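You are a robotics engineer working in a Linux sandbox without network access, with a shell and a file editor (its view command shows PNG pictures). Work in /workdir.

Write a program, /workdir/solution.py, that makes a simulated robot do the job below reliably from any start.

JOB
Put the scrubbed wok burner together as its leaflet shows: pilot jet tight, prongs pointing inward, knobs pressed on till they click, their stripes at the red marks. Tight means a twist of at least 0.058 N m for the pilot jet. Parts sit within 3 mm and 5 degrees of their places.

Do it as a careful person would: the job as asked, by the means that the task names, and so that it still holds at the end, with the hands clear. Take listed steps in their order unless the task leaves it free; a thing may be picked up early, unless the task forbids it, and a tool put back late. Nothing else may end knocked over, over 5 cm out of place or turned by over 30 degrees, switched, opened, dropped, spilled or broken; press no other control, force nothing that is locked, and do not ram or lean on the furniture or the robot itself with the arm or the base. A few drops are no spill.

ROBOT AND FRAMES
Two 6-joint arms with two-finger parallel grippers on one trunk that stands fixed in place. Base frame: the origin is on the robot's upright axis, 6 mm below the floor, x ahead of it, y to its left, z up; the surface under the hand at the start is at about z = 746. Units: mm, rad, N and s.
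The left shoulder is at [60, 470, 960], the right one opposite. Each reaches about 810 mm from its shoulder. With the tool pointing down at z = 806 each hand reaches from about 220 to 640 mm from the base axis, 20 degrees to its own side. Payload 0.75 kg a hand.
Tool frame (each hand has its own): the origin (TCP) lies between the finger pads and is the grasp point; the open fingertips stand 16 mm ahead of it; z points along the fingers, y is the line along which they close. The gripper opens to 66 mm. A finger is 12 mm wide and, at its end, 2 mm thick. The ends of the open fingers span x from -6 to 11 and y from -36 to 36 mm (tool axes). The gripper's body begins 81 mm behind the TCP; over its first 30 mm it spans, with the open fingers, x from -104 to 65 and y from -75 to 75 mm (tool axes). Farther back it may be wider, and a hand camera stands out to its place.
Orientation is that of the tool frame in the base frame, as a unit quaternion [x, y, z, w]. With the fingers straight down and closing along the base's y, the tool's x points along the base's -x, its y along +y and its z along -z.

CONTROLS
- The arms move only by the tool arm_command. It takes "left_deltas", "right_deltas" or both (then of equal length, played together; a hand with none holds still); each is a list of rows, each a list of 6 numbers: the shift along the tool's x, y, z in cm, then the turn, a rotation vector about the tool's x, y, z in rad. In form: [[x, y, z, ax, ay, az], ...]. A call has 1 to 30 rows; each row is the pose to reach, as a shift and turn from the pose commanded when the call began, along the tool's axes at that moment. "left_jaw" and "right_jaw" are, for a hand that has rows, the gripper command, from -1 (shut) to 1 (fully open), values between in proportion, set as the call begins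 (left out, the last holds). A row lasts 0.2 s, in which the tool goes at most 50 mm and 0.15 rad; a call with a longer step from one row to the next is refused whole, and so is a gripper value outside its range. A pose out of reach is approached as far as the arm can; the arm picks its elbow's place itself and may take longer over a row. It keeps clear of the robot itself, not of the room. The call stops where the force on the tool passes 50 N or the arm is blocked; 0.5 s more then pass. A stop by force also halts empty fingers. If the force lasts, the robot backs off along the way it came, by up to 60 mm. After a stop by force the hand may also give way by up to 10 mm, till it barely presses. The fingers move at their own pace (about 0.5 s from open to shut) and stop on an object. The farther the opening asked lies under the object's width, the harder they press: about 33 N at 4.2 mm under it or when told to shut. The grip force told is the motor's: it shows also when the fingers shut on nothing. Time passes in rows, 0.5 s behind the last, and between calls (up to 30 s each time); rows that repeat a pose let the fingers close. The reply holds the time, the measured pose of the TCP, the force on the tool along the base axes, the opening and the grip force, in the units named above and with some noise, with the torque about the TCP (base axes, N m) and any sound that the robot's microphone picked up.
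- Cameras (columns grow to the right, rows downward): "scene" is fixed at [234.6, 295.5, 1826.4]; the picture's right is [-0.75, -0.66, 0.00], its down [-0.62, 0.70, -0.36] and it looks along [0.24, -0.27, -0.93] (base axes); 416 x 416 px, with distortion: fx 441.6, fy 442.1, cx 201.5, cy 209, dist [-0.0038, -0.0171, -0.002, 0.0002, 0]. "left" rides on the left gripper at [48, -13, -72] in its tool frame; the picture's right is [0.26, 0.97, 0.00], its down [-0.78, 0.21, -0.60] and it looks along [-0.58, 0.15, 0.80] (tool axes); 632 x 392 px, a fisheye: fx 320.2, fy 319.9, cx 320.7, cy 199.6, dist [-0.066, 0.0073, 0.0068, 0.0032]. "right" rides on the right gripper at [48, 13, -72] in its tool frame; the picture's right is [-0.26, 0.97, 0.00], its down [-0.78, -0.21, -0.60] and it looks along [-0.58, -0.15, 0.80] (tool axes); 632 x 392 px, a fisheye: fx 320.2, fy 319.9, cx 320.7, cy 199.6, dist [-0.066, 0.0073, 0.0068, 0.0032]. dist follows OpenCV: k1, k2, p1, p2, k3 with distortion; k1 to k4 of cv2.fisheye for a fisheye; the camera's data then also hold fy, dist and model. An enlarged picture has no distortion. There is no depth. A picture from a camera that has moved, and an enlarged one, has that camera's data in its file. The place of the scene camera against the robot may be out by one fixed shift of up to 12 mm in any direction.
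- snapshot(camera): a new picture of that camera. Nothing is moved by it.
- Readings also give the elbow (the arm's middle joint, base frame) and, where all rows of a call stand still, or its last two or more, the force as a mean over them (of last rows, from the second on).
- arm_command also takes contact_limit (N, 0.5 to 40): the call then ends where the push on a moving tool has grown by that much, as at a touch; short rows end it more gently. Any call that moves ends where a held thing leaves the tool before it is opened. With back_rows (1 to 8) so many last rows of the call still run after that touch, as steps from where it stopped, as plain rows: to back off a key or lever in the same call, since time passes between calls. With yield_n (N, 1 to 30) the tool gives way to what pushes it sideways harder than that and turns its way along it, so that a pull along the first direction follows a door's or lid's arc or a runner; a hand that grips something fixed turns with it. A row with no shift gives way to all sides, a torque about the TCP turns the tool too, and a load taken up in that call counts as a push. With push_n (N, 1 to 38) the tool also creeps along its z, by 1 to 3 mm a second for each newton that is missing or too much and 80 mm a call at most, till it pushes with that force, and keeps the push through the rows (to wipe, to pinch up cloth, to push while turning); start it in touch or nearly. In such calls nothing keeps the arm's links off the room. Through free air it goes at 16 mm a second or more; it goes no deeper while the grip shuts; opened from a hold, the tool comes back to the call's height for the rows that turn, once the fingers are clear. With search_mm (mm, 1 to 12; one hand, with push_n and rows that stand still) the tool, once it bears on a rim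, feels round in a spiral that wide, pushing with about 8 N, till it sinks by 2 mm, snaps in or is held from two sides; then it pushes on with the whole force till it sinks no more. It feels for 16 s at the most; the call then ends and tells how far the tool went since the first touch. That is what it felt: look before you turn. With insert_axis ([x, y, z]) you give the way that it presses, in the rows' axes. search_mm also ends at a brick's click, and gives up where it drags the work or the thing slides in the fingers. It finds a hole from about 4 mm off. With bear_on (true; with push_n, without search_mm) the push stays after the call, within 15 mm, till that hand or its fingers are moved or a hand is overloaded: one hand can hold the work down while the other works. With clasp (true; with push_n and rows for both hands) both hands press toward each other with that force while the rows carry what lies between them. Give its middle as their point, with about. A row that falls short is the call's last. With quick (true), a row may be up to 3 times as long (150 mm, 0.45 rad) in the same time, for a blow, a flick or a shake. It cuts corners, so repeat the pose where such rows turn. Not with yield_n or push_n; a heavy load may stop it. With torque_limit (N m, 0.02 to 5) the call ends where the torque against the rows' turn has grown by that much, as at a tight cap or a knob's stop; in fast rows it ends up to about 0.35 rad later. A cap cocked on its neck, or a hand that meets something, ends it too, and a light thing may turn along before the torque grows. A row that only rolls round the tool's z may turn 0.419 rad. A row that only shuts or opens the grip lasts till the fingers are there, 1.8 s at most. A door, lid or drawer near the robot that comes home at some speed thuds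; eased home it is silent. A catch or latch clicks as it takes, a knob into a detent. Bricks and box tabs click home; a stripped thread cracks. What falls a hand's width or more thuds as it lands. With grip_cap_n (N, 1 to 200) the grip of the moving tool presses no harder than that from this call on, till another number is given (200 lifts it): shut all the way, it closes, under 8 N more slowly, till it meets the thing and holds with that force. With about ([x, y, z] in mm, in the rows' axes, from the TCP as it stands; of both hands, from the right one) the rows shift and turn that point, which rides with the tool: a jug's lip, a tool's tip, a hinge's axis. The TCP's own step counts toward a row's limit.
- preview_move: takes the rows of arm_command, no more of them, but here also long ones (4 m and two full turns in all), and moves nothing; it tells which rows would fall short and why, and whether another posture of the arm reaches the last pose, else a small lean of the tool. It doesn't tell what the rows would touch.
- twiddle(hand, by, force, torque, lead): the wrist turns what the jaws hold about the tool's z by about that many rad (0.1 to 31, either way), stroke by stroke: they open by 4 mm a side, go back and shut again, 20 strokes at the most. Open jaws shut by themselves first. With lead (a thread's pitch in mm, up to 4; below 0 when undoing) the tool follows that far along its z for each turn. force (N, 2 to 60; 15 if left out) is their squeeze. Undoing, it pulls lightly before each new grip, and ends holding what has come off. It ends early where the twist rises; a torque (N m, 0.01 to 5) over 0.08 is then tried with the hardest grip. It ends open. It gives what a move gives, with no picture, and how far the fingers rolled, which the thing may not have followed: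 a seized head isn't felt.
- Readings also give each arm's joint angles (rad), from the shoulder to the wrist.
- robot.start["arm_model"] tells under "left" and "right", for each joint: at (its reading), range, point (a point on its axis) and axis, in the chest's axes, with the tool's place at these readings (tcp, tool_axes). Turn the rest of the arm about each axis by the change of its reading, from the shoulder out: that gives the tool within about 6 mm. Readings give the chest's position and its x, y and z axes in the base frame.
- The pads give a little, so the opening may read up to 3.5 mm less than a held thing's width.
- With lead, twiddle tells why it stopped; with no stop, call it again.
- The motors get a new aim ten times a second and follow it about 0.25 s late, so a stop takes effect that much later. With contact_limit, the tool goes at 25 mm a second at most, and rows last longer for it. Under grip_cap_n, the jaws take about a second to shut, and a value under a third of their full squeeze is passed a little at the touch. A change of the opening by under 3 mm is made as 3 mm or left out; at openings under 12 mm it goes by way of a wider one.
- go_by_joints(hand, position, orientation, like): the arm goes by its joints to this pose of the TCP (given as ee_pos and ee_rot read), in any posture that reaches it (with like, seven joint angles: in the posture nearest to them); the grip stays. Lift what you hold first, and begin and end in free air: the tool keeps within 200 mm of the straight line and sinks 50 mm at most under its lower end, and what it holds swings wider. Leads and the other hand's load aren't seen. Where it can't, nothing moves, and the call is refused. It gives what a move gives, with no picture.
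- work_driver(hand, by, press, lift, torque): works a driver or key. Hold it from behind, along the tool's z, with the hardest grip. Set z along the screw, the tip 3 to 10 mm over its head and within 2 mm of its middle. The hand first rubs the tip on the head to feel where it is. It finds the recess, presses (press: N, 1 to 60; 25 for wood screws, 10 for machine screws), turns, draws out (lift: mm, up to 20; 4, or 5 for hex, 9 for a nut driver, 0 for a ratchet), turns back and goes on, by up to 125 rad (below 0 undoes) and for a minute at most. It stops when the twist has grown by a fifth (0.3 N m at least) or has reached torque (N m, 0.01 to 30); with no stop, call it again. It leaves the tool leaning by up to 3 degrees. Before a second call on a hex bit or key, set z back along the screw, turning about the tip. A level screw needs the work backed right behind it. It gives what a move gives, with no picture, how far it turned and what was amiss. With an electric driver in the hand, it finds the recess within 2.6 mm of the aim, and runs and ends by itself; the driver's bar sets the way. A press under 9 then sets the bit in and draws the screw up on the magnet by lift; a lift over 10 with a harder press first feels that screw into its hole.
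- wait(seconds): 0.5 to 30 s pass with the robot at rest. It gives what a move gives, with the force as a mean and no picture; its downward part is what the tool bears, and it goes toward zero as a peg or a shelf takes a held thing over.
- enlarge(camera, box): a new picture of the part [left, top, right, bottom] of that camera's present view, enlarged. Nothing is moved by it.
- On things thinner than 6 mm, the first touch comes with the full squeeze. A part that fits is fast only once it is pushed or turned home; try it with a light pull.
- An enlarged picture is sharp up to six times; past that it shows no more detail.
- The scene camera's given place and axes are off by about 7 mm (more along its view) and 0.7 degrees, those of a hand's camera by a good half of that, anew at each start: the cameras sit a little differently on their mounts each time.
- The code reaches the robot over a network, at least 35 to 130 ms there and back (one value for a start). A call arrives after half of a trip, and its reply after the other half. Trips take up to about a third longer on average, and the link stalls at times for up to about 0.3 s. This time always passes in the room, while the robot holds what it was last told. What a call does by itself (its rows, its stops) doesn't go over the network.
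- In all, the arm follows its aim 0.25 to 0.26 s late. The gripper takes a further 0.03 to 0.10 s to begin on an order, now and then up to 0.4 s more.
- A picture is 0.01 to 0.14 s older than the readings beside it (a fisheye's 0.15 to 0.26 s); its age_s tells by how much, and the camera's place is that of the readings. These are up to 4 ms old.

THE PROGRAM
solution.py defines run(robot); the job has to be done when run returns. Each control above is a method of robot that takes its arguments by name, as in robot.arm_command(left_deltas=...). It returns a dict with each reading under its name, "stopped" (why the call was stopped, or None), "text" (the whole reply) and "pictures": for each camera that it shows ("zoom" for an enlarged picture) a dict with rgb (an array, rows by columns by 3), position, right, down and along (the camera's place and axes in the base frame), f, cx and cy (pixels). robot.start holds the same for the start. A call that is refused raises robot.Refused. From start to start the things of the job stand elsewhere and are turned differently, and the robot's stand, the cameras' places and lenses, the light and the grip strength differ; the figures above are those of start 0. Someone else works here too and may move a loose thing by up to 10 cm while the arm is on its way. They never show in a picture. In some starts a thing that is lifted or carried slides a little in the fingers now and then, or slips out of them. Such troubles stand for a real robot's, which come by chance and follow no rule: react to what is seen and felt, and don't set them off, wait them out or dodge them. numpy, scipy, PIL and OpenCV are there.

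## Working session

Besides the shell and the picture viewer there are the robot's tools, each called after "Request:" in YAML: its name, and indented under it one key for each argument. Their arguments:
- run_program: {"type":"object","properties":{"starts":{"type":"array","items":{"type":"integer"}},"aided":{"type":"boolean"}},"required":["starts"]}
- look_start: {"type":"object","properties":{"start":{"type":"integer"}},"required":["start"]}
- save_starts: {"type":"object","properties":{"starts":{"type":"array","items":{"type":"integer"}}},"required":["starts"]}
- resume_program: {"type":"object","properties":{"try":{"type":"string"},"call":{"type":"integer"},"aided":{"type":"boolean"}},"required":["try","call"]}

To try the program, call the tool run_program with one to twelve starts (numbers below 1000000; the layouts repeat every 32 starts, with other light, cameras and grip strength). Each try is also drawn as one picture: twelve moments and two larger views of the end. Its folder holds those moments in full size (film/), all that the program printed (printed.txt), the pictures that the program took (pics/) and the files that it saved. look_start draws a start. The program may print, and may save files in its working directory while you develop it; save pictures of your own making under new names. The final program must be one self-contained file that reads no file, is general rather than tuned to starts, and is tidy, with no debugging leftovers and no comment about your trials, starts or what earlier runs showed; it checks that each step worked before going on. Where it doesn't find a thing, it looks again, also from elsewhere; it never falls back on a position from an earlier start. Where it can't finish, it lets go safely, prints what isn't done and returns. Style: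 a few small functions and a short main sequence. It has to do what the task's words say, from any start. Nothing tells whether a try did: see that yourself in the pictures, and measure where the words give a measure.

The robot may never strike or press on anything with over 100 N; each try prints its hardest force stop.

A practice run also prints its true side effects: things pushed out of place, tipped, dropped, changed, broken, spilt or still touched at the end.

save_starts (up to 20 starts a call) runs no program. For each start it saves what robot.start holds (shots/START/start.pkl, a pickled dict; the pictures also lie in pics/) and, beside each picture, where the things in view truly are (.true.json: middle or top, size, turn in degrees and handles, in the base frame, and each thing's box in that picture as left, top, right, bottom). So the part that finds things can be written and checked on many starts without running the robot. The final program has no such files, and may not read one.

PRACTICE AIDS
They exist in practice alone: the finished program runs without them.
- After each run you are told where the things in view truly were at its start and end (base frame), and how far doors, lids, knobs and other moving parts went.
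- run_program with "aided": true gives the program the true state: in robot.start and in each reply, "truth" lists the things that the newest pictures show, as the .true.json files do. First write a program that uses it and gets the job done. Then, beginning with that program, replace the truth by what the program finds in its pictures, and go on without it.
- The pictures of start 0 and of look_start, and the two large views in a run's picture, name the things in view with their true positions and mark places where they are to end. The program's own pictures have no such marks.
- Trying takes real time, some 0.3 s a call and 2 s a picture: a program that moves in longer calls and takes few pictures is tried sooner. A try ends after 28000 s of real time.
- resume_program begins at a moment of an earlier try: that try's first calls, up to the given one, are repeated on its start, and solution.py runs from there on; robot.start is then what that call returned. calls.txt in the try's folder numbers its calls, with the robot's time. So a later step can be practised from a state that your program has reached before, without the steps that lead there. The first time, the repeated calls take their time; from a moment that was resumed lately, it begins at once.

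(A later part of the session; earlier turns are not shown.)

```bash
cd /workdir; cat > tmp/tab.py <<'E'
import json,glob,collections
rows=collections.defaultdict(list)
for s in range(32):
    seen={}
    for c in ['scene','left','right']:
        try: t=json.load(open(f'shots/{s}/pics/000_{c}.true.json'))
        except Exception as e: continue
        for th in t['things']:
            seen[(th['name'],tuple(th['centre']))]=th
    for k,th in seen.items():
        rows[th['name']].append((s,th))
for n,l in rows.items():
    print(n)
    for s,th in l:
        if n=='wok prong' and s>3: continue
        print('  ',s,th['centre'],th['size'],th['yaw'],th['tilt'],th['foot_top_z'],{k:v for k,v in th.items() if k not in('name','centre','size','yaw','tilt','foot_top_z','box')} or '')
E
python3 tmp/tab.py
```

```text
inner burner
   0 [555.0, -95.0, 778.0] [42.0, 42.0, 40.0] -130.0 0 [758.0, 798.0] 
   1 [506.0, -155.0, 777.0] [42.0, 42.0, 40.0] -92.0 0 [757.0, 797.0] 
   2 [483.0, -188.0, 778.0] [42.0, 42.0, 40.0] 49.0 0 [758.0, 798.0] 
   3 [458.0, -170.0, 773.0] [42.0, 42.0, 40.0] -100.0 0 [753.0, 793.0] 
   4 [494.0, -130.0, 765.0] [42.0, 42.0, 40.0] -92.0 0 [745.0, 785.0] 
   5 [461.0, -169.0, 765.0] [42.0, 42.0, 40.0] 94.0 0 [745.0, 785.0] 
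   6 [556.0, -119.0, 778.0] [42.0, 42.0, 40.0] -96.0 0 [758.0, 798.0] 
   7 [505.0, -157.0, 772.0] [42.0, 42.0, 40.0] -102.0 0 [752.0, 792.0] 
   8 [520.0, -137.0, 763.0] [42.0, 42.0, 40.0] 120.0 0 [743.0, 783.0] 
   9 [540.0, -154.0, 781.0] [42.0, 42.0, 40.0] 16.0 0 [761.0, 801.0] 
   10 [480.0, -112.0, 764.0] [42.0, 42.0, 40.0] -89.0 0 [744.0, 784.0] 
   11 [495.0, -215.0, 775.0] [42.0, 42.0, 40.0] -94.0 0 [755.0, 795.0] 
   12 [490.0, -103.0, 774.0] [42.0, 42.0, 40.0] -93.0 0 [754.0, 794.0] 
   13 [563.0, -151.0, 776.0] [42.0, 42.0, 40.0] 80.0 0 [756.0, 796.0] 
   14 [472.0, -90.0, 770.0] [42.0, 42.0, 40.0] -129.0 0 [750.0, 790.0] 
   15 [525.0, -125.0, 773.0] [42.0, 42.0, 40.0] -91.0 0 [753.0, 793.0] 
   16 [494.0, -168.0, 773.0] [42.0, 42.0, 40.0] -164.0 0 [753.0, 793.0] 
   17 [540.0, -101.0, 765.0] [42.0, 42.0, 40.0] -87.0 0 [745.0, 785.0] 
   18 [464.0, -200.0, 778.0] [42.0, 42.0, 40.0] 83.0 0 [758.0, 798.0] 
   19 [502.0, -146.0, 770.0] [42.0, 42.0, 40.0] -94.0 0 [750.0, 790.0] 
   20 [504.0, -147.0, 764.0] [42.0, 42.0, 40.0] -113.0 0 [744.0, 784.0] 
   21 [504.0, -183.0, 773.0] [42.0, 42.0, 40.0] -90.0 0 [753.0, 793.0] 
   22 [510.0, -140.0, 766.0] [42.0, 42.0, 40.0] -39.0 0 [746.0, 786.0] 
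   23 [501.0, -156.0, 776.0] [42.0, 42.0, 40.0] -1.0 0 [756.0, 796.0] 
   24 [495.0, -64.0, 763.0] [42.0, 42.0, 40.0] -87.0 0 [743.0, 783.0] 
   25 [496.0, -176.0, 781.0] [42.0, 42.0, 40.0] -122.0 0 [761.0, 801.0] 
   26 [518.0, -103.0, 776.0] [42.0, 42.0, 40.0] -88.0 0 [756.0, 796.0] 
   27 [583.0, -271.0, 764.0] [42.0, 42.0, 40.0] -93.0 0 [744.0, 784.0] 
   28 [521.0, -108.0, 766.0] [42.0, 42.0, 40.0] -6.0 0 [746.0, 786.0] 
   29 [533.0, -39.0, 763.0] [42.0, 42.0, 40.0] -84.0 0 [743.0, 783.0] 
   30 [557.0, -152.0, 775.0] [42.0, 42.0, 40.0] -53.0 0 [755.0, 795.0] 
   31 [518.0, -234.0, 762.0] [42.0, 42.0, 40.0] -143.0 0 [742.0, 782.0] 
flame crown
   0 [686.0, -102.0, 769.0] [42.0, 42.0, 23.0] 67.0 0 [758.0, 781.0] 
   1 [651.0, -164.0, 769.0] [42.0, 42.0, 23.0] 26.0 0 [757.0, 780.0] 
   2 [682.0, -189.0, 769.0] [42.0, 42.0, 23.0] 8.0 0 [758.0, 781.0] 
   3 [606.0, -209.0, 765.0] [42.0, 42.0, 23.0] -38.0 0 [753.0, 776.0] 
   4 [605.0, -127.0, 756.0] [42.0, 42.0, 23.0] 160.0 0 [745.0, 768.0] 
   5 [620.0, -133.0, 757.0] [42.0, 42.0, 23.0] 2.0 0 [745.0, 768.0] 
   6 [682.0, -117.0, 770.0] [42.0, 42.0, 23.0] -179.0 0 [758.0, 781.0] 
   7 [605.0, -143.0, 763.0] [42.0, 42.0, 23.0] 130.0 0 [752.0, 775.0] 
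   8 [696.0, -161.0, 755.0] [42.0, 42.0, 23.0] 90.0 0 [743.0, 766.0] 
   9 [610.0, -137.0, 772.0] [42.0, 42.0, 23.0] -164.0 0 [761.0, 784.0] 
   10 [540.0, -132.0, 756.0] [42.0, 42.0, 23.0] 176.0 0 [744.0, 767.0] 
   11 [631.0, -255.0, 766.0] [42.0, 42.0, 23.0] -71.0 0 [755.0, 778.0] 
   12 [568.0, -124.0, 765.0] [42.0, 42.0, 23.0] 97.0 0 [754.0, 777.0] 
   13 [685.0, -154.0, 768.0] [42.0, 42.0, 23.0] 46.0 0 [756.0, 779.0] 
   14 [685.0, -108.0, 762.0] [42.0, 42.0, 23.0] 162.0 0 [750.0, 773.0] 
   15 [607.0, -144.0, 764.0] [42.0, 42.0, 23.0] 170.0 0 [753.0, 776.0] 
   16 [587.0, -161.0, 764.0] [42.0, 42.0, 23.0] 97.0 0 [753.0, 776.0] 
   17 [661.0, -89.0, 757.0] [42.0, 42.0, 23.0] 175.0 0 [745.0, 768.0] 
   18 [662.0, -223.0, 769.0] [42.0, 42.0, 23.0] -129.0 0 [758.0, 781.0] 
   19 [657.0, -207.0, 762.0] [42.0, 42.0, 23.0] -14.0 0 [750.0, 773.0] 
   20 [600.0, -195.0, 756.0] [42.0, 42.0, 23.0] -121.0 0 [744.0, 767.0] 
   21 [653.0, -188.0, 765.0] [42.0, 42.0, 23.0] -17.0 0 [753.0, 776.0] 
   22 [582.0, -142.0, 757.0] [42.0, 42.0, 23.0] 39.0 0 [746.0, 769.0] 
   23 [669.0, -165.0, 768.0] [42.0, 42.0, 23.0] -21.0 0 [756.0, 779.0] 
   24 [624.0, -58.0, 755.0] [42.0, 42.0, 23.0] 56.0 0 [743.0, 766.0] 
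   25 [642.0, -199.0, 773.0] [42.0, 42.0, 23.0] 170.0 0 [761.0, 784.0] 
   26 [693.0, -111.0, 768.0] [42.0, 42.0, 23.0] 0.0 0 [756.0, 779.0] 
   27 [724.0, -293.0, 756.0] [42.0, 42.0, 23.0] 63.0 0 [744.0, 767.0] 
   28 [689.0, -119.0, 757.0] [42.0, 42.0, 23.0] 120.0 0 [746.0, 769.0] 
   29 [608.0, -66.0, 755.0] [42.0, 42.0, 23.0] -143.0 0 [743.0, 766.0] 
   30 [637.0, -148.0, 766.0] [42.0, 42.0, 23.0] 14.0 0 [755.0, 778.0] 
   31 [731.0, -220.0, 753.0] [42.0, 42.0, 23.0] -158.0 0 [742.0, 765.0] 
burner ring
   0 [756.0, -280.0, 774.0] [106.0, 106.0, 33.0] 89.0 13 [744.0, 803.0] 
   1 [656.0, -299.0, 774.0] [106.0, 106.0, 33.0] 84.0 0 [757.0, 790.0] 
   2 [657.0, -375.0, 774.0] [106.0, 106.0, 33.0] 164.0 0 [758.0, 791.0] 
   3 [688.0, -350.0, 770.0] [106.0, 106.0, 33.0] 179.0 0 [753.0, 786.0] 
   4 [715.0, -322.0, 758.0] [106.0, 106.0, 33.0] -139.0 10 [729.0, 786.0] 
   5 [692.0, -296.0, 762.0] [106.0, 106.0, 33.0] 34.0 0 [745.0, 778.0] 
   6 [685.0, -229.0, 775.0] [106.0, 106.0, 33.0] -176.0 0 [758.0, 791.0] 
   7 [742.0, -242.0, 768.0] [106.0, 106.0, 33.0] -165.0 0 [752.0, 785.0] 
   8 [745.0, -261.0, 760.0] [106.0, 106.0, 33.0] -8.0 0 [743.0, 776.0] 
   9 [674.0, -284.0, 777.0] [106.0, 106.0, 33.0] -97.0 0 [761.0, 794.0] 
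   10 [690.0, -277.0, 760.0] [106.0, 106.0, 33.0] 110.0 13 [727.0, 792.0] 
   11 [666.0, -399.0, 771.0] [106.0, 106.0, 33.0] -23.0 0 [755.0, 788.0] 
   12 [646.0, -270.0, 770.0] [106.0, 106.0, 33.0] -139.0 0 [754.0, 787.0] 
   13 [743.0, -306.0, 773.0] [106.0, 106.0, 33.0] 99.0 0 [756.0, 789.0] 
   14 [696.0, -275.0, 767.0] [106.0, 106.0, 33.0] -70.0 0 [750.0, 783.0] 
   15 [694.0, -335.0, 769.0] [106.0, 106.0, 33.0] -141.0 14 [735.0, 802.0] 
   16 [705.0, -319.0, 769.0] [106.0, 106.0, 33.0] 147.0 0 [753.0, 786.0] 
   17 [699.0, -267.0, 762.0] [106.0, 106.0, 33.0] -170.0 0 [745.0, 778.0] 
   18 [648.0, -391.0, 774.0] [106.0, 106.0, 33.0] -5.0 0 [758.0, 791.0] 
   19 [647.0, -329.0, 767.0] [106.0, 106.0, 33.0] 26.0 0 [750.0, 783.0] 
   20 [693.0, -311.0, 761.0] [106.0, 106.0, 33.0] -157.0 0 [744.0, 777.0] 
   21 [658.0, -379.0, 770.0] [106.0, 106.0, 33.0] 0.0 0 [753.0, 786.0] 
   22 [691.0, -325.0, 761.0] [106.0, 106.0, 33.0] -74.0 13 [732.0, 791.0] 
   23 [697.0, -339.0, 770.0] [106.0, 106.0, 33.0] 17.0 11 [742.0, 798.0] 
   24 [689.0, -193.0, 760.0] [106.0, 106.0, 33.0] -176.0 0 [743.0, 776.0] 
   25 [692.0, -336.0, 778.0] [106.0, 106.0, 33.0] -8.0 0 [761.0, 794.0] 
   26 [688.0, -213.0, 773.0] [106.0, 106.0, 33.0] -5.0 0 [756.0, 789.0] 
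   27 [772.0, -422.0, 761.0] [106.0, 106.0, 33.0] 86.0 0 [744.0, 777.0] 
   28 [736.0, -255.0, 762.0] [106.0, 106.0, 33.0] -153.0 0 [746.0, 779.0] 
   29 [746.0, -208.0, 758.0] [106.0, 106.0, 33.0] 174.0 13 [726.0, 791.0] 
   30 [741.0, -281.0, 771.0] [106.0, 106.0, 33.0] 111.0 0 [755.0, 788.0] 
   31 [730.0, -415.0, 758.0] [106.0, 106.0, 33.0] 94.0 0 [742.0, 775.0] 
flame ring
   0 [587.0, -191.0, 766.0] [106.0, 106.0, 16.0] -84.0 0 [758.0, 774.0] 
   1 [512.0, -280.0, 765.0] [106.0, 106.0, 16.0] -92.0 0 [757.0, 773.0] 
   2 [514.0, -317.0, 766.0] [106.0, 106.0, 16.0] 84.0 0 [758.0, 774.0] 
   3 [566.0, -312.0, 761.0] [106.0, 106.0, 16.0] -95.0 0 [753.0, 769.0] 
   4 [500.0, -255.0, 753.0] [106.0, 106.0, 16.0] -92.0 0 [745.0, 761.0] 
   5 [506.0, -262.0, 753.0] [106.0, 106.0, 16.0] -88.0 0 [745.0, 761.0] 
   6 [554.0, -245.0, 766.0] [106.0, 106.0, 16.0] -96.0 0 [758.0, 774.0] 
   7 [559.0, -254.0, 760.0] [106.0, 106.0, 16.0] -85.0 0 [752.0, 768.0] 
   8 [593.0, -264.0, 751.0] [106.0, 106.0, 16.0] -87.0 0 [743.0, 759.0] 
   9 [540.0, -268.0, 769.0] [106.0, 106.0, 16.0] -97.0 0 [761.0, 777.0] 
   10 [501.0, -245.0, 752.0] [106.0, 106.0, 16.0] 76.0 0 [744.0, 760.0] 
   11 [510.0, -428.0, 761.0] [106.0, 106.0, 16.0] -13.0 12 [741.0, 782.0] 
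   12 [494.0, -228.0, 762.0] [106.0, 106.0, 16.0] -93.0 0 [754.0, 770.0] 
   13 [581.0, -264.0, 764.0] [106.0, 106.0, 16.0] -87.0 0 [756.0, 772.0] 
   14 [557.0, -213.0, 758.0] [106.0, 106.0, 16.0] -85.0 0 [750.0, 766.0] 
   15 [534.0, -250.0, 761.0] [106.0, 106.0, 16.0] -91.0 0 [753.0, 769.0] 
   16 [533.0, -275.0, 761.0] [106.0, 106.0, 16.0] -90.0 0 [753.0, 769.0] 
   17 [556.0, -225.0, 753.0] [106.0, 106.0, 16.0] -87.0 0 [745.0, 761.0] 
   18 [491.0, -335.0, 766.0] [106.0, 106.0, 16.0] -94.0 0 [758.0, 774.0] 
   19 [503.0, -271.0, 758.0] [106.0, 106.0, 16.0] -94.0 0 [750.0, 766.0] 
   20 [527.0, -356.0, 752.0] [106.0, 106.0, 16.0] -154.0 0 [744.0, 760.0] 
   21 [534.0, -285.0, 761.0] [106.0, 106.0, 16.0] 1.0 0 [753.0, 769.0] 
   22 [531.0, -254.0, 754.0] [106.0, 106.0, 16.0] -84.0 0 [746.0, 762.0] 
   23 [508.0, -327.0, 764.0] [106.0, 106.0, 16.0] -167.0 0 [756.0, 772.0] 
   24 [519.0, -236.0, 751.0] [106.0, 106.0, 16.0] 97.0 0 [743.0, 759.0] 
   25 [537.0, -324.0, 769.0] [106.0, 106.0, 16.0] -117.0 0 [761.0, 777.0] 
   26 [542.0, -194.0, 764.0] [106.0, 106.0, 16.0] -180.0 0 [756.0, 772.0] 
   27 [597.0, -364.0, 752.0] [106.0, 106.0, 16.0] -4.0 0 [744.0, 760.0] 
   28 [570.0, -293.0, 754.0] [106.0, 106.0, 16.0] 145.0 0 [746.0, 762.0] 
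   29 [588.0, -197.0, 751.0] [106.0, 106.0, 16.0] -155.0 0 [743.0, 759.0] 
   30 [603.0, -251.0, 763.0] [106.0, 106.0, 16.0] -87.0 0 [755.0, 771.0] 
   31 [590.0, -338.0, 750.0] [106.0, 106.0, 16.0] 4.0 0 [742.0, 758.0] 
wind guard
   0 [638.0, 335.0, 781.0] [162.0, 162.0, 46.0] -84.0 0 [758.0, 804.0] 
   1 [586.0, 264.0, 780.0] [162.0, 162.0, 46.0] 170.0 0 [757.0, 803.0] 
   2 [648.0, 225.0, 781.0] [162.0, 162.0, 46.0] -94.0 0 [758.0, 804.0] 
   3 [648.0, 219.0, 776.0] [162.0, 162.0, 46.0] -96.0 0 [753.0, 799.0] 
   4 [563.0, 264.0, 768.0] [162.0, 162.0, 46.0] 92.0 0 [745.0, 791.0] 
   5 [566.0, 290.0, 768.0] [162.0, 162.0, 46.0] -45.0 0 [745.0, 791.0] 
   6 [673.0, 307.0, 781.0] [162.0, 162.0, 46.0] 14.0 0 [758.0, 804.0] 
   7 [617.0, 294.0, 775.0] [162.0, 162.0, 46.0] -85.0 0 [752.0, 798.0] 
   8 [661.0, 291.0, 766.0] [162.0, 162.0, 46.0] 92.0 0 [743.0, 789.0] 
   9 [661.0, 243.0, 784.0] [162.0, 162.0, 46.0] 169.0 0 [761.0, 807.0] 
   10 [653.0, 321.0, 767.0] [162.0, 162.0, 46.0] -95.0 0 [744.0, 790.0] 
   11 [591.0, 196.0, 778.0] [162.0, 162.0, 46.0] 169.0 0 [755.0, 801.0] 
   12 [626.0, 306.0, 777.0] [162.0, 162.0, 46.0] -93.0 0 [754.0, 800.0] 
   13 [632.0, 301.0, 779.0] [162.0, 162.0, 46.0] 106.0 0 [756.0, 802.0] 
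   14 [567.0, 350.0, 773.0] [162.0, 162.0, 46.0] -89.0 0 [750.0, 796.0] 
   15 [646.0, 289.0, 776.0] [162.0, 162.0, 46.0] -91.0 0 [753.0, 799.0] 
   16 [596.0, 267.0, 776.0] [162.0, 162.0, 46.0] -180.0 0 [753.0, 799.0] 
   17 [635.0, 320.0, 768.0] [162.0, 162.0, 46.0] -87.0 0 [745.0, 791.0] 
   18 [632.0, 197.0, 781.0] [162.0, 162.0, 46.0] -94.0 0 [758.0, 804.0] 
   19 [647.0, 260.0, 773.0] [162.0, 162.0, 46.0] -94.0 0 [750.0, 796.0] 
   20 [585.0, 296.0, 767.0] [162.0, 162.0, 46.0] 177.0 0 [744.0, 790.0] 
   21 [595.0, 235.0, 776.0] [162.0, 162.0, 46.0] 0.0 0 [753.0, 799.0] 
   22 [582.0, 294.0, 769.0] [162.0, 162.0, 46.0] -84.0 0 [746.0, 792.0] 
   23 [628.0, 280.0, 779.0] [162.0, 162.0, 46.0] -91.0 0 [756.0, 802.0] 
   24 [568.0, 360.0, 766.0] [162.0, 162.0, 46.0] 168.0 0 [743.0, 789.0] 
   25 [646.0, 252.0, 784.0] [162.0, 162.0, 46.0] -94.0 0 [761.0, 807.0] 
   26 [619.0, 316.0, 779.0] [162.0, 162.0, 46.0] -88.0 0 [756.0, 802.0] 
   27 [682.0, 146.0, 767.0] [162.0, 162.0, 46.0] 74.0 0 [744.0, 790.0] 
   28 [649.0, 306.0, 769.0] [162.0, 162.0, 46.0] -87.0 0 [746.0, 792.0] 
   29 [561.0, 424.0, 766.0] [162.0, 162.0, 46.0] -173.0 0 [743.0, 789.0] 
   30 [654.0, 337.0, 778.0] [162.0, 162.0, 46.0] -88.0 0 [755.0, 801.0] 
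   31 [629.0, 162.0, 765.0] [162.0, 162.0, 46.0] 79.0 0 [742.0, 788.0] 
wok prong
   0 [440.0, 399.0, 799.0] [12.0, 55.0, 82.0] -84.0 0 [758.0, 840.0] 
   0 [446.0, 348.0, 799.0] [12.0, 55.0, 82.0] -84.0 0 [758.0, 840.0] 
   0 [451.0, 296.0, 799.0] [12.0, 55.0, 82.0] -84.0 0 [758.0, 840.0] 
   0 [457.0, 244.0, 799.0] [12.0, 55.0, 82.0] -84.0 0 [758.0, 840.0] 
   1 [448.0, 347.0, 798.0] [12.0, 55.0, 82.0] -92.0 0 [757.0, 839.0] 
   1 [446.0, 295.0, 798.0] [12.0, 55.0, 82.0] -92.0 0 [757.0, 839.0] 
   1 [445.0, 243.0, 798.0] [12.0, 55.0, 82.0] -92.0 0 [757.0, 839.0] 
   1 [443.0, 191.0, 798.0] [12.0, 55.0, 82.0] -92.0 0 [757.0, 839.0] 
   2 [464.0, 322.0, 799.0] [12.0, 55.0, 82.0] -94.0 0 [758.0, 840.0] 
   2 [461.0, 270.0, 799.0] [12.0, 55.0, 82.0] -94.0 0 [758.0, 840.0] 
   2 [458.0, 218.0, 799.0] [12.0, 55.0, 82.0] -94.0 0 [758.0, 840.0] 
   2 [455.0, 166.0, 799.0] [12.0, 55.0, 82.0] -94.0 0 [758.0, 840.0] 
   3 [468.0, 322.0, 794.0] [12.0, 55.0, 82.0] -96.0 0 [753.0, 835.0] 
   3 [463.0, 270.0, 794.0] [12.0, 55.0, 82.0] -96.0 0 [753.0, 835.0] 
   3 [458.0, 219.0, 794.0] [12.0, 55.0, 82.0] -96.0 0 [753.0, 835.0] 
   3 [452.0, 167.0, 794.0] [12.0, 55.0, 82.0] -96.0 0 [753.0, 835.0] 
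pilot jet
   0 [398.0, -81.0, 753.0] [15.0, 15.0, 40.0] -167.0 90 [746.0, 761.0] 
   1 [396.0, -173.0, 765.0] [15.0, 15.0, 40.0] 48.0 90 [757.0, 772.0] 
   2 [419.0, -140.0, 765.0] [15.0, 15.0, 40.0] 95.0 90 [755.0, 775.0] 
   3 [354.0, -174.0, 748.0] [15.0, 15.0, 40.0] 169.0 90 [739.0, 758.0] 
   4 [349.0, -160.0, 740.0] [15.0, 15.0, 40.0] 85.0 90 [733.0, 748.0] 
   5 [313.0, -37.0, 741.0] [15.0, 15.0, 40.0] 169.0 90 [733.0, 748.0] 
   6 [508.0, -141.0, 766.0] [15.0, 15.0, 40.0] 159.0 90 [758.0, 773.0] 
   7 [389.0, -139.0, 747.0] [15.0, 15.0, 40.0] -165.0 90 [737.0, 757.0] 
   8 [422.0, -57.0, 739.0] [15.0, 15.0, 40.0] -133.0 90 [731.0, 746.0] 
   9 [393.0, -157.0, 756.0] [15.0, 15.0, 40.0] -139.0 90 [746.0, 765.0] 
   10 [402.0, -109.0, 752.0] [15.0, 15.0, 40.0] 165.0 90 [744.0, 759.0] 
   11 [379.0, -174.0, 762.0] [15.0, 15.0, 40.0] -170.0 90 [755.0, 770.0] 
   12 [330.0, -36.0, 749.0] [15.0, 15.0, 40.0] -3.0 93 [740.0, 758.0] 
   13 [406.0, -171.0, 751.0] [15.0, 15.0, 40.0] 7.0 92 [740.0, 762.0] 
   14 [388.0, -112.0, 746.0] [15.0, 15.0, 40.0] -100.0 90 [736.0, 755.0] 
   15 [339.0, -164.0, 748.0] [15.0, 15.0, 40.0] 134.0 90 [741.0, 756.0] 
   16 [367.0, -190.0, 748.0] [15.0, 15.0, 40.0] 24.0 90 [741.0, 756.0] 
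   17 [373.0, -87.0, 741.0] [15.0, 15.0, 40.0] 72.0 90 [733.0, 748.0] 
   18 [322.0, -112.0, 753.0] [15.0, 15.0, 40.0] -36.0 90 [746.0, 761.0] 
   19 [321.0, -85.0, 746.0] [15.0, 15.0, 40.0] -84.0 90 [738.0, 753.0] 
   20 [447.0, -129.0, 752.0] [15.0, 15.0, 40.0] -63.0 90 [744.0, 759.0] 
   21 [400.0, -186.0, 761.0] [15.0, 15.0, 40.0] -52.0 90 [753.0, 768.0] 
   22 [412.0, -170.0, 753.0] [15.0, 15.0, 40.0] -154.0 90 [746.0, 761.0] 
   23 [361.0, -14.0, 752.0] [15.0, 15.0, 40.0] 93.0 90 [744.0, 759.0] 
   24 [342.0, -96.0, 739.0] [15.0, 15.0, 40.0] 24.0 90 [731.0, 746.0] 
   25 [343.0, -107.0, 757.0] [15.0, 15.0, 40.0] -102.0 90 [749.0, 765.0] 
   26 [406.0, -85.0, 764.0] [15.0, 15.0, 40.0] -74.0 90 [756.0, 771.0] 
   27 [443.0, -301.0, 740.0] [15.0, 15.0, 40.0] -68.0 90 [732.0, 747.0] 
   28 [397.0, -16.0, 741.0] [15.0, 15.0, 40.0] 170.0 90 [731.0, 751.0] 
   29 [342.0, 11.0, 739.0] [15.0, 15.0, 40.0] -42.0 90 [731.0, 746.0] 
   30 [436.0, -74.0, 750.0] [15.0, 15.0, 40.0] 31.0 90 [743.0, 758.0] 
   31 [452.0, -237.0, 749.0] [15.0, 15.0, 40.0] -14.0 90 [742.0, 757.0] 
gas knob
   0 [414.0, -138.0, 761.0] [36.0, 38.0, 30.0] -106.0 0 [746.0, 776.0] 
   0 [469.0, -302.0, 773.0] [36.0, 38.0, 30.0] 139.0 0 [758.0, 788.0] 
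   1 [405.0, -238.0, 772.0] [36.0, 38.0, 30.0] -106.0 0 [757.0, 787.0] 
   1 [342.0, -279.0, 760.0] [36.0, 38.0, 30.0] 120.0 0 [745.0, 775.0] 
   2 [321.0, -194.0, 761.0] [36.0, 38.0, 30.0] 111.0 0 [746.0, 776.0] 
   2 [361.0, -382.0, 768.0] [36.0, 38.0, 30.0] -39.0 37 [742.0, 794.0] 
   3 [312.0, -195.0, 756.0] [36.0, 38.0, 30.0] -95.0 0 [741.0, 771.0] 
   3 [310.0, -274.0, 755.0] [36.0, 38.0, 30.0] 154.0 122 [731.0, 778.0] 
   4 [402.0, -197.0, 760.0] [36.0, 38.0, 30.0] -92.0 0 [745.0, 775.0] 
   4 [353.0, -261.0, 755.0] [36.0, 38.0, 30.0] -104.0 35 [730.0, 780.0] 
   5 [316.0, -232.0, 748.0] [36.0, 38.0, 30.0] 66.0 0 [733.0, 763.0] 
   5 [380.0, -271.0, 760.0] [36.0, 38.0, 30.0] -71.0 0 [745.0, 775.0] 
   6 [363.0, -172.0, 761.0] [36.0, 38.0, 30.0] -169.0 0 [746.0, 776.0] 
   6 [405.0, -241.0, 768.0] [36.0, 38.0, 30.0] 139.0 29 [742.0, 793.0] 
   7 [429.0, -212.0, 767.0] [36.0, 38.0, 30.0] -2.0 0 [752.0, 782.0] 
   7 [403.0, -293.0, 755.0] [36.0, 38.0, 30.0] -38.0 0 [740.0, 770.0] 
   8 [415.0, -247.0, 746.0] [36.0, 38.0, 30.0] 22.0 0 [731.0, 761.0] 
   8 [463.0, -306.0, 758.0] [36.0, 38.0, 30.0] -74.0 0 [743.0, 773.0] 
   9 [397.0, -228.0, 771.0] [36.0, 38.0, 30.0] 43.0 34 [744.0, 798.0] 
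   9 [379.0, -302.0, 764.0] [36.0, 38.0, 30.0] -69.0 0 [749.0, 779.0] 
   10 [313.0, -151.0, 747.0] [36.0, 38.0, 30.0] -75.0 0 [732.0, 762.0] 
   10 [411.0, -187.0, 759.0] [36.0, 38.0, 30.0] 91.0 0 [744.0, 774.0] 
   11 [375.0, -223.0, 770.0] [36.0, 38.0, 30.0] -29.0 0 [755.0, 785.0] 
   11 [442.0, -311.0, 770.0] [36.0, 38.0, 30.0] -94.0 0 [755.0, 785.0] 
   12 [397.0, -169.0, 769.0] [36.0, 38.0, 30.0] -93.0 0 [754.0, 784.0] 
   12 [388.0, -290.0, 769.0] [36.0, 38.0, 30.0] -132.0 0 [754.0, 784.0] 
   13 [478.0, -214.0, 771.0] [36.0, 38.0, 30.0] -87.0 0 [756.0, 786.0] 
   13 [413.0, -292.0, 763.0] [36.0, 38.0, 30.0] 97.0 90 [744.0, 782.0] 
   14 [426.0, -222.0, 765.0] [36.0, 38.0, 30.0] 174.0 0 [750.0, 780.0] 
   14 [413.0, -299.0, 759.0] [36.0, 38.0, 30.0] 23.0 23 [737.0, 782.0] 
   15 [411.0, -195.0, 768.0] [36.0, 38.0, 30.0] -96.0 0 [753.0, 783.0] 
   15 [401.0, -264.0, 768.0] [36.0, 38.0, 30.0] -74.0 0 [753.0, 783.0] 
   16 [338.0, -288.0, 756.0] [36.0, 38.0, 30.0] 165.0 0 [741.0, 771.0] 
   16 [416.0, -335.0, 768.0] [36.0, 38.0, 30.0] 93.0 0 [753.0, 783.0] 
   17 [406.0, -186.0, 755.0] [36.0, 38.0, 30.0] -165.0 31 [732.0, 779.0] 
   17 [408.0, -315.0, 754.0] [36.0, 38.0, 30.0] 60.0 24 [730.0, 778.0] 
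   18 [367.0, -236.0, 773.0] [36.0, 38.0, 30.0] -1.0 0 [758.0, 788.0] 
   18 [330.0, -370.0, 761.0] [36.0, 38.0, 30.0] -138.0 0 [746.0, 776.0] 
   19 [333.0, -220.0, 753.0] [36.0, 38.0, 30.0] -157.0 0 [738.0, 768.0] 
   19 [313.0, -284.0, 753.0] [36.0, 38.0, 30.0] 34.0 0 [738.0, 768.0] 
   20 [342.0, -191.0, 747.0] [36.0, 38.0, 30.0] -26.0 0 [732.0, 762.0] 
   20 [370.0, -301.0, 754.0] [36.0, 38.0, 30.0] 26.0 26 [730.0, 777.0] 
   21 [340.0, -250.0, 756.0] [36.0, 38.0, 30.0] -65.0 0 [741.0, 771.0] 
   21 [344.0, -330.0, 756.0] [36.0, 38.0, 30.0] -82.0 0 [741.0, 771.0] 
   22 [330.0, -195.0, 749.0] [36.0, 38.0, 30.0] -31.0 0 [734.0, 764.0] 
   22 [415.0, -360.0, 756.0] [36.0, 38.0, 30.0] -56.0 28 [731.0, 780.0] 
   23 [331.0, -175.0, 759.0] [36.0, 38.0, 30.0] -151.0 0 [744.0, 774.0] 
   23 [410.0, -281.0, 771.0] [36.0, 38.0, 30.0] -91.0 0 [756.0, 786.0] 
   24 [336.0, -164.0, 746.0] [36.0, 38.0, 30.0] -155.0 0 [731.0, 761.0] 
   24 [355.0, -285.0, 746.0] [36.0, 38.0, 30.0] -145.0 0 [731.0, 761.0] 
   25 [323.0, -261.0, 764.0] [36.0, 38.0, 30.0] 44.0 0 [749.0, 779.0] 
   25 [397.0, -296.0, 776.0] [36.0, 38.0, 30.0] -94.0 0 [761.0, 791.0] 
   26 [353.0, -205.0, 759.0] [36.0, 38.0, 30.0] 27.0 0 [744.0, 774.0] 
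   26 [511.0, -290.0, 771.0] [36.0, 38.0, 30.0] -118.0 0 [756.0, 786.0] 
   27 [489.0, -377.0, 759.0] [36.0, 38.0, 30.0] 69.0 0 [744.0, 774.0] 
   27 [416.0, -392.0, 747.0] [36.0, 38.0, 30.0] -101.0 0 [732.0, 762.0] 
   28 [446.0, -151.0, 761.0] [36.0, 38.0, 30.0] 143.0 0 [746.0, 776.0] 
   28 [400.0, -267.0, 749.0] [36.0, 38.0, 30.0] -44.0 0 [734.0, 764.0] 
   29 [394.0, -112.0, 746.0] [36.0, 38.0, 30.0] 98.0 0 [731.0, 761.0] 
   29 [371.0, -174.0, 746.0] [36.0, 38.0, 30.0] -17.0 0 [731.0, 761.0] 
   30 [454.0, -263.0, 764.0] [36.0, 38.0, 30.0] -137.0 27 [739.0, 789.0] 
   30 [511.0, -350.0, 764.0] [36.0, 38.0, 30.0] -12.0 29 [740.0, 789.0] 
   31 [390.0, -308.0, 745.0] [36.0, 38.0, 30.0] -171.0 0 [730.0, 760.0] 
   31 [401.0, -367.0, 745.0] [36.0, 38.0, 30.0] 121.0 0 [730.0, 760.0] 
wok burner body
   0 [586.0, 78.0, 789.0] [220.0, 285.0, 63.0] -84.0 0 [758.0, 821.0] 
   1 [548.0, 9.0, 789.0] [220.0, 285.0, 63.0] -92.0 0 [757.0, 820.0] 
   2 [553.0, -19.0, 789.0] [220.0, 285.0, 63.0] -94.0 0 [758.0, 821.0] 
   3 [544.0, -22.0, 785.0] [220.0, 285.0, 63.0] -96.0 0 [753.0, 816.0] 
   4 [537.0, 34.0, 776.0] [220.0, 285.0, 63.0] -92.0 0 [745.0, 808.0] 
   5 [526.0, 29.0, 777.0] [220.0, 285.0, 63.0] -88.0 0 [745.0, 808.0] 
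   6 [609.0, 41.0, 790.0] [220.0, 285.0, 63.0] -96.0 0 [758.0, 821.0] 
   7 [560.0, 38.0, 783.0] [220.0, 285.0, 63.0] -85.0 0 [752.0, 815.0] 
   8 [606.0, 27.0, 775.0] [220.0, 285.0, 63.0] -87.0 0 [743.0, 806.0] 
   9 [602.0, 17.0, 792.0] [220.0, 285.0, 63.0] -97.0 0 [761.0, 824.0] 
   10 [552.0, 79.0, 776.0] [220.0, 285.0, 63.0] -95.0 0 [744.0, 807.0] 
   11 [544.0, -54.0, 786.0] [220.0, 285.0, 63.0] -94.0 0 [755.0, 818.0] 
   12 [535.0, 60.0, 785.0] [220.0, 285.0, 63.0] -93.0 0 [754.0, 817.0] 
   13 [594.0, 27.0, 788.0] [220.0, 285.0, 63.0] -87.0 0 [756.0, 819.0] 
   14 [557.0, 78.0, 782.0] [220.0, 285.0, 63.0] -85.0 0 [750.0, 813.0] 
   15 [564.0, 40.0, 784.0] [220.0, 285.0, 63.0] -91.0 0 [753.0, 816.0] 
   16 [563.0, 15.0, 784.0] [220.0, 285.0, 63.0] -90.0 0 [753.0, 816.0] 
   17 [568.0, 66.0, 777.0] [220.0, 285.0, 63.0] -87.0 0 [745.0, 808.0] 
   18 [537.0, -48.0, 789.0] [220.0, 285.0, 63.0] -94.0 0 [758.0, 821.0] 
   19 [551.0, 16.0, 782.0] [220.0, 285.0, 63.0] -94.0 0 [750.0, 813.0] 
   20 [534.0, 9.0, 776.0] [220.0, 285.0, 63.0] -87.0 0 [744.0, 807.0] 
   21 [542.0, -18.0, 785.0] [220.0, 285.0, 63.0] -90.0 0 [753.0, 816.0] 
   22 [528.0, 37.0, 777.0] [220.0, 285.0, 63.0] -84.0 0 [746.0, 809.0] 
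   23 [543.0, 32.0, 788.0] [220.0, 285.0, 63.0] -91.0 0 [756.0, 819.0] 
   24 [523.0, 103.0, 775.0] [220.0, 285.0, 63.0] -87.0 0 [743.0, 806.0] 
   25 [548.0, 8.0, 793.0] [220.0, 285.0, 63.0] -94.0 0 [761.0, 824.0] 
   26 [549.0, 63.0, 788.0] [220.0, 285.0, 63.0] -88.0 0 [756.0, 819.0] 
   27 [630.0, -108.0, 776.0] [220.0, 285.0, 63.0] -93.0 0 [744.0, 807.0] 
   28 [582.0, 52.0, 777.0] [220.0, 285.0, 63.0] -87.0 0 [746.0, 809.0] 
   29 [552.0, 129.0, 775.0] [220.0, 285.0, 63.0] -84.0 0 [743.0, 806.0] 
   30 [613.0, 41.0, 786.0] [220.0, 285.0, 63.0] -87.0 0 [755.0, 818.0] 
   31 [591.0, -76.0, 773.0] [220.0, 285.0, 63.0] -87.0 0 [742.0, 805.0] 
burner board
   0 [593.0, 79.0, 759.0] [740.0, 340.0, 26.0] -84.0 0 [746.0, 772.0] 
   1 [555.0, 9.0, 758.0] [740.0, 340.0, 26.0] -92.0 0 [745.0, 771.0] 
   2 [560.0, -20.0, 759.0] [740.0, 340.0, 26.0] -94.0 0 [746.0, 772.0] 
   3 [552.0, -23.0, 754.0] [740.0, 340.0, 26.0] -96.0 0 [741.0, 767.0] 
   4 [544.0, 34.0, 746.0] [740.0, 340.0, 26.0] -92.0 0 [733.0, 759.0] 
   5 [533.0, 29.0, 746.0] [740.0, 340.0, 26.0] -88.0 0 [733.0, 759.0] 
   6 [617.0, 40.0, 759.0] [740.0, 340.0, 26.0] -96.0 0 [746.0, 772.0] 
   7 [568.0, 38.0, 753.0] [740.0, 340.0, 26.0] -85.0 0 [740.0, 766.0] 
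   8 [613.0, 27.0, 744.0] [740.0, 340.0, 26.0] -87.0 0 [731.0, 757.0] 
   9 [610.0, 16.0, 762.0] [740.0, 340.0, 26.0] -97.0 0 [749.0, 775.0] 
   10 [559.0, 79.0, 745.0] [740.0, 340.0, 26.0] -95.0 0 [732.0, 758.0] 
   11 [552.0, -54.0, 756.0] [740.0, 340.0, 26.0] -94.0 0 [743.0, 769.0] 
   12 [542.0, 60.0, 755.0] [740.0, 340.0, 26.0] -93.0 0 [742.0, 768.0] 
   13 [601.0, 27.0, 757.0] [740.0, 340.0, 26.0] -87.0 0 [744.0, 770.0] 
   14 [565.0, 79.0, 751.0] [740.0, 340.0, 26.0] -85.0 0 [738.0, 764.0] 
   15 [572.0, 40.0, 754.0] [740.0, 340.0, 26.0] -91.0 0 [741.0, 767.0] 
   16 [571.0, 15.0, 754.0] [740.0, 340.0, 26.0] -90.0 0 [741.0, 767.0] 
   17 [576.0, 66.0, 746.0] [740.0, 340.0, 26.0] -87.0 0 [733.0, 759.0] 
   18 [544.0, -48.0, 759.0] [740.0, 340.0, 26.0] -94.0 0 [746.0, 772.0] 
   19 [558.0, 16.0, 751.0] [740.0, 340.0, 26.0] -94.0 0 [738.0, 764.0] 
   20 [541.0, 9.0, 745.0] [740.0, 340.0, 26.0] -87.0 0 [732.0, 758.0] 
   21 [549.0, -18.0, 754.0] [740.0, 340.0, 26.0] -90.0 0 [741.0, 767.0] 
   22 [536.0, 38.0, 747.0] [740.0, 340.0, 26.0] -84.0 0 [734.0, 760.0] 
   23 [551.0, 32.0, 757.0] [740.0, 340.0, 26.0] -91.0 0 [744.0, 770.0] 
   24 [531.0, 103.0, 744.0] [740.0, 340.0, 26.0] -87.0 0 [731.0, 757.0] 
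   25 [555.0, 8.0, 762.0] [740.0, 340.0, 26.0] -94.0 0 [749.0, 775.0] 
   26 [557.0, 64.0, 757.0] [740.0, 340.0, 26.0] -88.0 0 [744.0, 770.0] 
   27 [637.0, -108.0, 745.0] [740.0, 340.0, 26.0] -93.0 0 [732.0, 758.0] 
   28 [589.0, 52.0, 747.0] [740.0, 340.0, 26.0] -87.0 0 [734.0, 760.0] 
   29 [560.0, 130.0, 744.0] [740.0, 340.0, 26.0] -84.0 0 [731.0, 757.0] 
   30 [621.0, 41.0, 756.0] [740.0, 340.0, 26.0] -87.0 0 [743.0, 769.0] 
   31 [599.0, -75.0, 743.0] [740.0, 340.0, 26.0] -87.0 0 [730.0, 756.0] 
```

```bash
cd /workdir; cat > solution.py <<'E'
import numpy as np, cv2, pickle
def run(robot):
    print([m for m in dir(robot) if not m.startswith('_')])
    print(robot.start.get('truth'))
    for i,box in enumerate([[170,20,370,220],[180,10,280,110],[230,30,330,130],[280,60,380,160],[170,70,270,170],[220,90,320,190],[270,110,370,210],[120,110,270,260]]):
        r=robot.enlarge(camera='scene',box=box)
        p=r['pictures']['zoom']
        print({a:(b if a!='rgb' else b.shape) for a,b in p.items()})
    print(r['text'])
    print(r.keys())
E
```

```text
(no output)
```

Request:
run_program:
  starts: [2]
  aided: true

```text
start 2: the program ran to its end; ended at 0 s after 8 calls; force stops 0; side effects: none; picture: runs/004_start2/film.png
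truly, at the start (base frame, mm): inner burner middle [483.0, -188.0, 778.0], turned 49.0 degrees; flame crown middle [682.0, -189.0, 769.0], turned 8.0 degrees; burner ring middle [657.0, -375.0, 774.0], turned 164.0 degrees; flame ring middle [514.0, -317.0, 766.0], turned 84.0 degrees; wind guard middle [648.0, 225.0, 781.0], turned -94.0 degrees; wok prong middle [464.0, 322.0, 799.0], turned -94.0 degrees; wok prong middle [461.0, 270.0, 799.0], turned -94.0 degrees; wok prong middle [458.0, 218.0, 799.0], turned -94.0 degrees; wok prong middle [455.0, 166.0, 799.0], turned -94.0 degrees; pilot jet middle [419.0, -140.0, 765.0], turned 95.0 degrees; gas knob middle [321.0, -194.0, 761.0], turned 111.0 degrees; gas knob middle [361.0, -382.0, 768.0], turned -39.0 degrees; wok burner body middle [553.0, -19.0, 789.0], turned -94.0 degrees; burner board middle [560.0, -20.0, 759.0], turned -94.0 degrees
truly, at the end (base frame, mm): inner burner middle [483.0, -188.0, 778.0], turned 49.0 degrees; flame crown middle [682.0, -189.0, 769.0], turned 8.0 degrees; burner ring middle [657.0, -375.0, 774.0], turned 164.0 degrees; flame ring middle [514.0, -317.0, 766.0], turned 84.0 degrees; wind guard middle [648.0, 225.0, 781.0], turned -94.0 degrees; wok prong middle [464.0, 322.0, 799.0], turned -94.0 degrees; wok prong middle [461.0, 270.0, 799.0], turned -94.0 degrees; wok prong middle [458.0, 218.0, 799.0], turned -94.0 degrees; wok prong middle [455.0, 166.0, 799.0], turned -94.0 degrees; pilot jet middle [419.0, -140.0, 765.0], turned 95.0 degrees; gas knob middle [321.0, -194.0, 761.0], turned 111.0 degrees; gas knob middle [361.0, -382.0, 768.0], turned -39.0 degrees; wok burner body middle [553.0, -19.0, 789.0], turned -94.0 degrees; burner board middle [560.0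, -20.0, 759.0], turned -94.0 degrees
794.0]}, {'name': 'wok burner body', 'centre': [553.0, -19.0, 789.0], 'size': [220.0, 285.0, 63.0], 'yaw': -94.0, 'tilt': 0, 'foot_top_z': [758.0, 821.0]}, {'name': 'burner board', 'centre': [560.0, -20.0, 759.0], 'size': [740.0, 340.0, 26.0], 'yaw': -94.0, 'tilt': 0, 'foot_top_z': [746.0, 772.0]}]
{'position': array([ 262.8, -288.4, 1819.7]), 'right': array([ 0.6008, -0.7994,  0.    ]), 'down': array([-0.7604, -0.5715, -0.3084]), 'along': array([ 0.2465,  0.1853, -0.9513]), 'f': 891.0, 'cx': 65.3, 'cy': 392.5, 'age_s': 0.118, 'rgb': (416, 416, 3)}
{'position': array([ 262.8, -288.4, 1819.7]), 'right': array([ 0.6008, -0.7994,  0.    ]), 'down': array([-0.7604, -0.5715, -0.3084]), 'along': array([ 0.2465,  0.1853, -0.9513]), 'f': 1784.9, 'cx': 89.4, 'cy': 826.5, 'age_s': 0.111, 'rgb': (416, 416, 3)}
{'position': array([ 262.8, -288.4, 1819.7]), 'right': array([ 0.6008, -0.7994,  0.    ]), 'down': array([-0.7604, -0.5715, -0.3084]), 'along': array([ 0.2465,  0.1853, -0.9513]), 'f': 1781.9, 'cx': -118.2, 'cy': 742.5, 'age_s': 0.114, 'rgb': (416, 416, 3)}
{'position': array([ 262.8, -288.4, 1819.7]), 'right': array([ 0.6008, -0.7994,  0.    ]), 'down': array([-0.7604, -0.5715, -0.3084]), 'along': array([ 0.2465,  0.1853, -0.9513]), 'f': 1780.5, 'cx': -325.8, 'cy': 617.8, 'age_s': 0.131, 'rgb': (416, 416, 3)}
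{'position': array([ 262.8, -288.4, 1819.7]), 'right': array([ 0.6008, -0.7994,  0.    ]), 'down': array([-0.7604, -0.5715, -0.3084]), 'along': array([ 0.2465,  0.1853, -0.9513]), 'f': 1784.9, 'cx': 131.0, 'cy': 577.4, 'age_s': 0.1, 'rgb': (416, 416, 3)}
{'position': array([ 262.8, -288.4, 1819.7]), 'right': array([ 0.6008, -0.7994,  0.    ]), 'down': array([-0.7604, -0.5715, -0.3084]), 'along': array([ 0.2465,  0.1853, -0.9513]), 'f': 1784.9, 'cx': -77.1, 'cy': 494.3, 'age_s': 0.117, 'rgb': (416, 416, 3)}
{'position': array([ 262.8, -288.4, 1819.7]), 'right': array([ 0.6008, -0.7994,  0.    ]), 'down': array([-0.7604, -0.5715, -0.3084]), 'along': array([ 0.2465,  0.1853, -0.9513]), 'f': 1781.9, 'cx': -284.5, 'cy': 410.5, 'age_s': 0.12, 'rgb': (416, 416, 3)}
{'position': array([ 262.8, -288.4, 1819.7]), 'right': array([ 0.6008, -0.7994,  0.    ]), 'down': array([-0.7604, -0.5715, -0.3084]), 'along': array([ 0.2465,  0.1853, -0.9513]), 'f': 1189.0, 'cx': 225.9, 'cy': 274.1, 'age_s': 0.103, 'rgb': (416, 416, 3)}
2.77 times; it has an f, cx and cy of its own
dict_keys(['stopped', 'text', '2.77 times; it has an f, cx and cy of its own', 'truth', 'pictures'])
```

```bash
cd /workdir; ls runs/004_start2 runs/004_start2/pics runs/004_start2/film; head -c 600 runs/004_start2/printed.txt; cat runs/004_start2/calls.txt; cat > tmp/mont.py <<'E'
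import sys
from PIL import Image
def mont(files,out,cols=3,scale=1):
    ims=[Image.open(f).convert('RGB') for f in files]
    if scale!=1: ims=[i.resize((int(i.width*scale),int(i.height*scale)),Image.LANCZOS) for i in ims]
    w=max(i.width for i in ims);h=max(i.height for i in ims)
    rows=(len(ims)+cols-1)//cols
    W=Image.new('RGB',(w*cols,h*rows))
    for k,i in enumerate(ims): W.paste(i,((k%cols)*w,(k//cols)*h))
    W.save(out)
if __name__=='__main__':
    mont(sys.argv[4:],sys.argv[1],int(sys.argv[2]),float(sys.argv[3]))
E
python3 tmp/mont.py tmp/m.png 3 1.3 runs/004_start2/pics/*zoom.png
```

```text
runs/004_start2:
calls.txt
film
film.png
pics
printed.txt
solution.py

runs/004_start2/film:
00_0s.png
01_0s.png
02_0s.png
03_0s.png
04_0s.png
05_0s.png
06_0s.png
07_0s.png
08_0s.png
09_0s.png
10_0s.png
11_0s.png

runs/004_start2/pics:
000_left.json
000_left.png
000_right.json
000_right.png
000_scene.json
000_scene.png
001_zoom.json
001_zoom.png
002_zoom.json
002_zoom.png
003_zoom.json
003_zoom.png
004_zoom.json
004_zoom.png
005_zoom.json
005_zoom.png
006_zoom.json
006_zoom.png
007_zoom.json
007_zoom.png
008_zoom.json
008_zoom.png
['Refused', 'start']
[{'name': 'inner burner', 'centre': [483.0, -188.0, 778.0], 'size': [42.0, 42.0, 40.0], 'yaw': 49.0, 'tilt': 0, 'foot_top_z': [758.0, 798.0]}, {'name': 'flame crown', 'centre': [682.0, -189.0, 769.0], 'size': [42.0, 42.0, 23.0], 'yaw': 8.0, 'tilt': 0, 'foot_top_z': [758.0, 781.0]}, {'name': 'burner ring', 'centre': [657.0, -375.0, 774.0], 'size': [106.0, 106.0, 33.0], 'yaw': 164.0, 'tilt': 0, 'foot_top_z': [758.0, 791.0]}, {'name': 'flame ring', 'centre': [514.0, -317.0, 766.0], 'size': [106.0, 106.0, 16.0], 'yaw': 84.0, 'tilt': 0, 'foot_top_z': [758.0, 774.0]}, {'name': '1 0.1 s enlarge
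2 0.1 s enlarge
3 0.2 s enlarge
4 0.2 s enlarge
5 0.3 s enlarge
6 0.3 s enlarge
7 0.4 s enlarge
8 0.5 s enlarge
```

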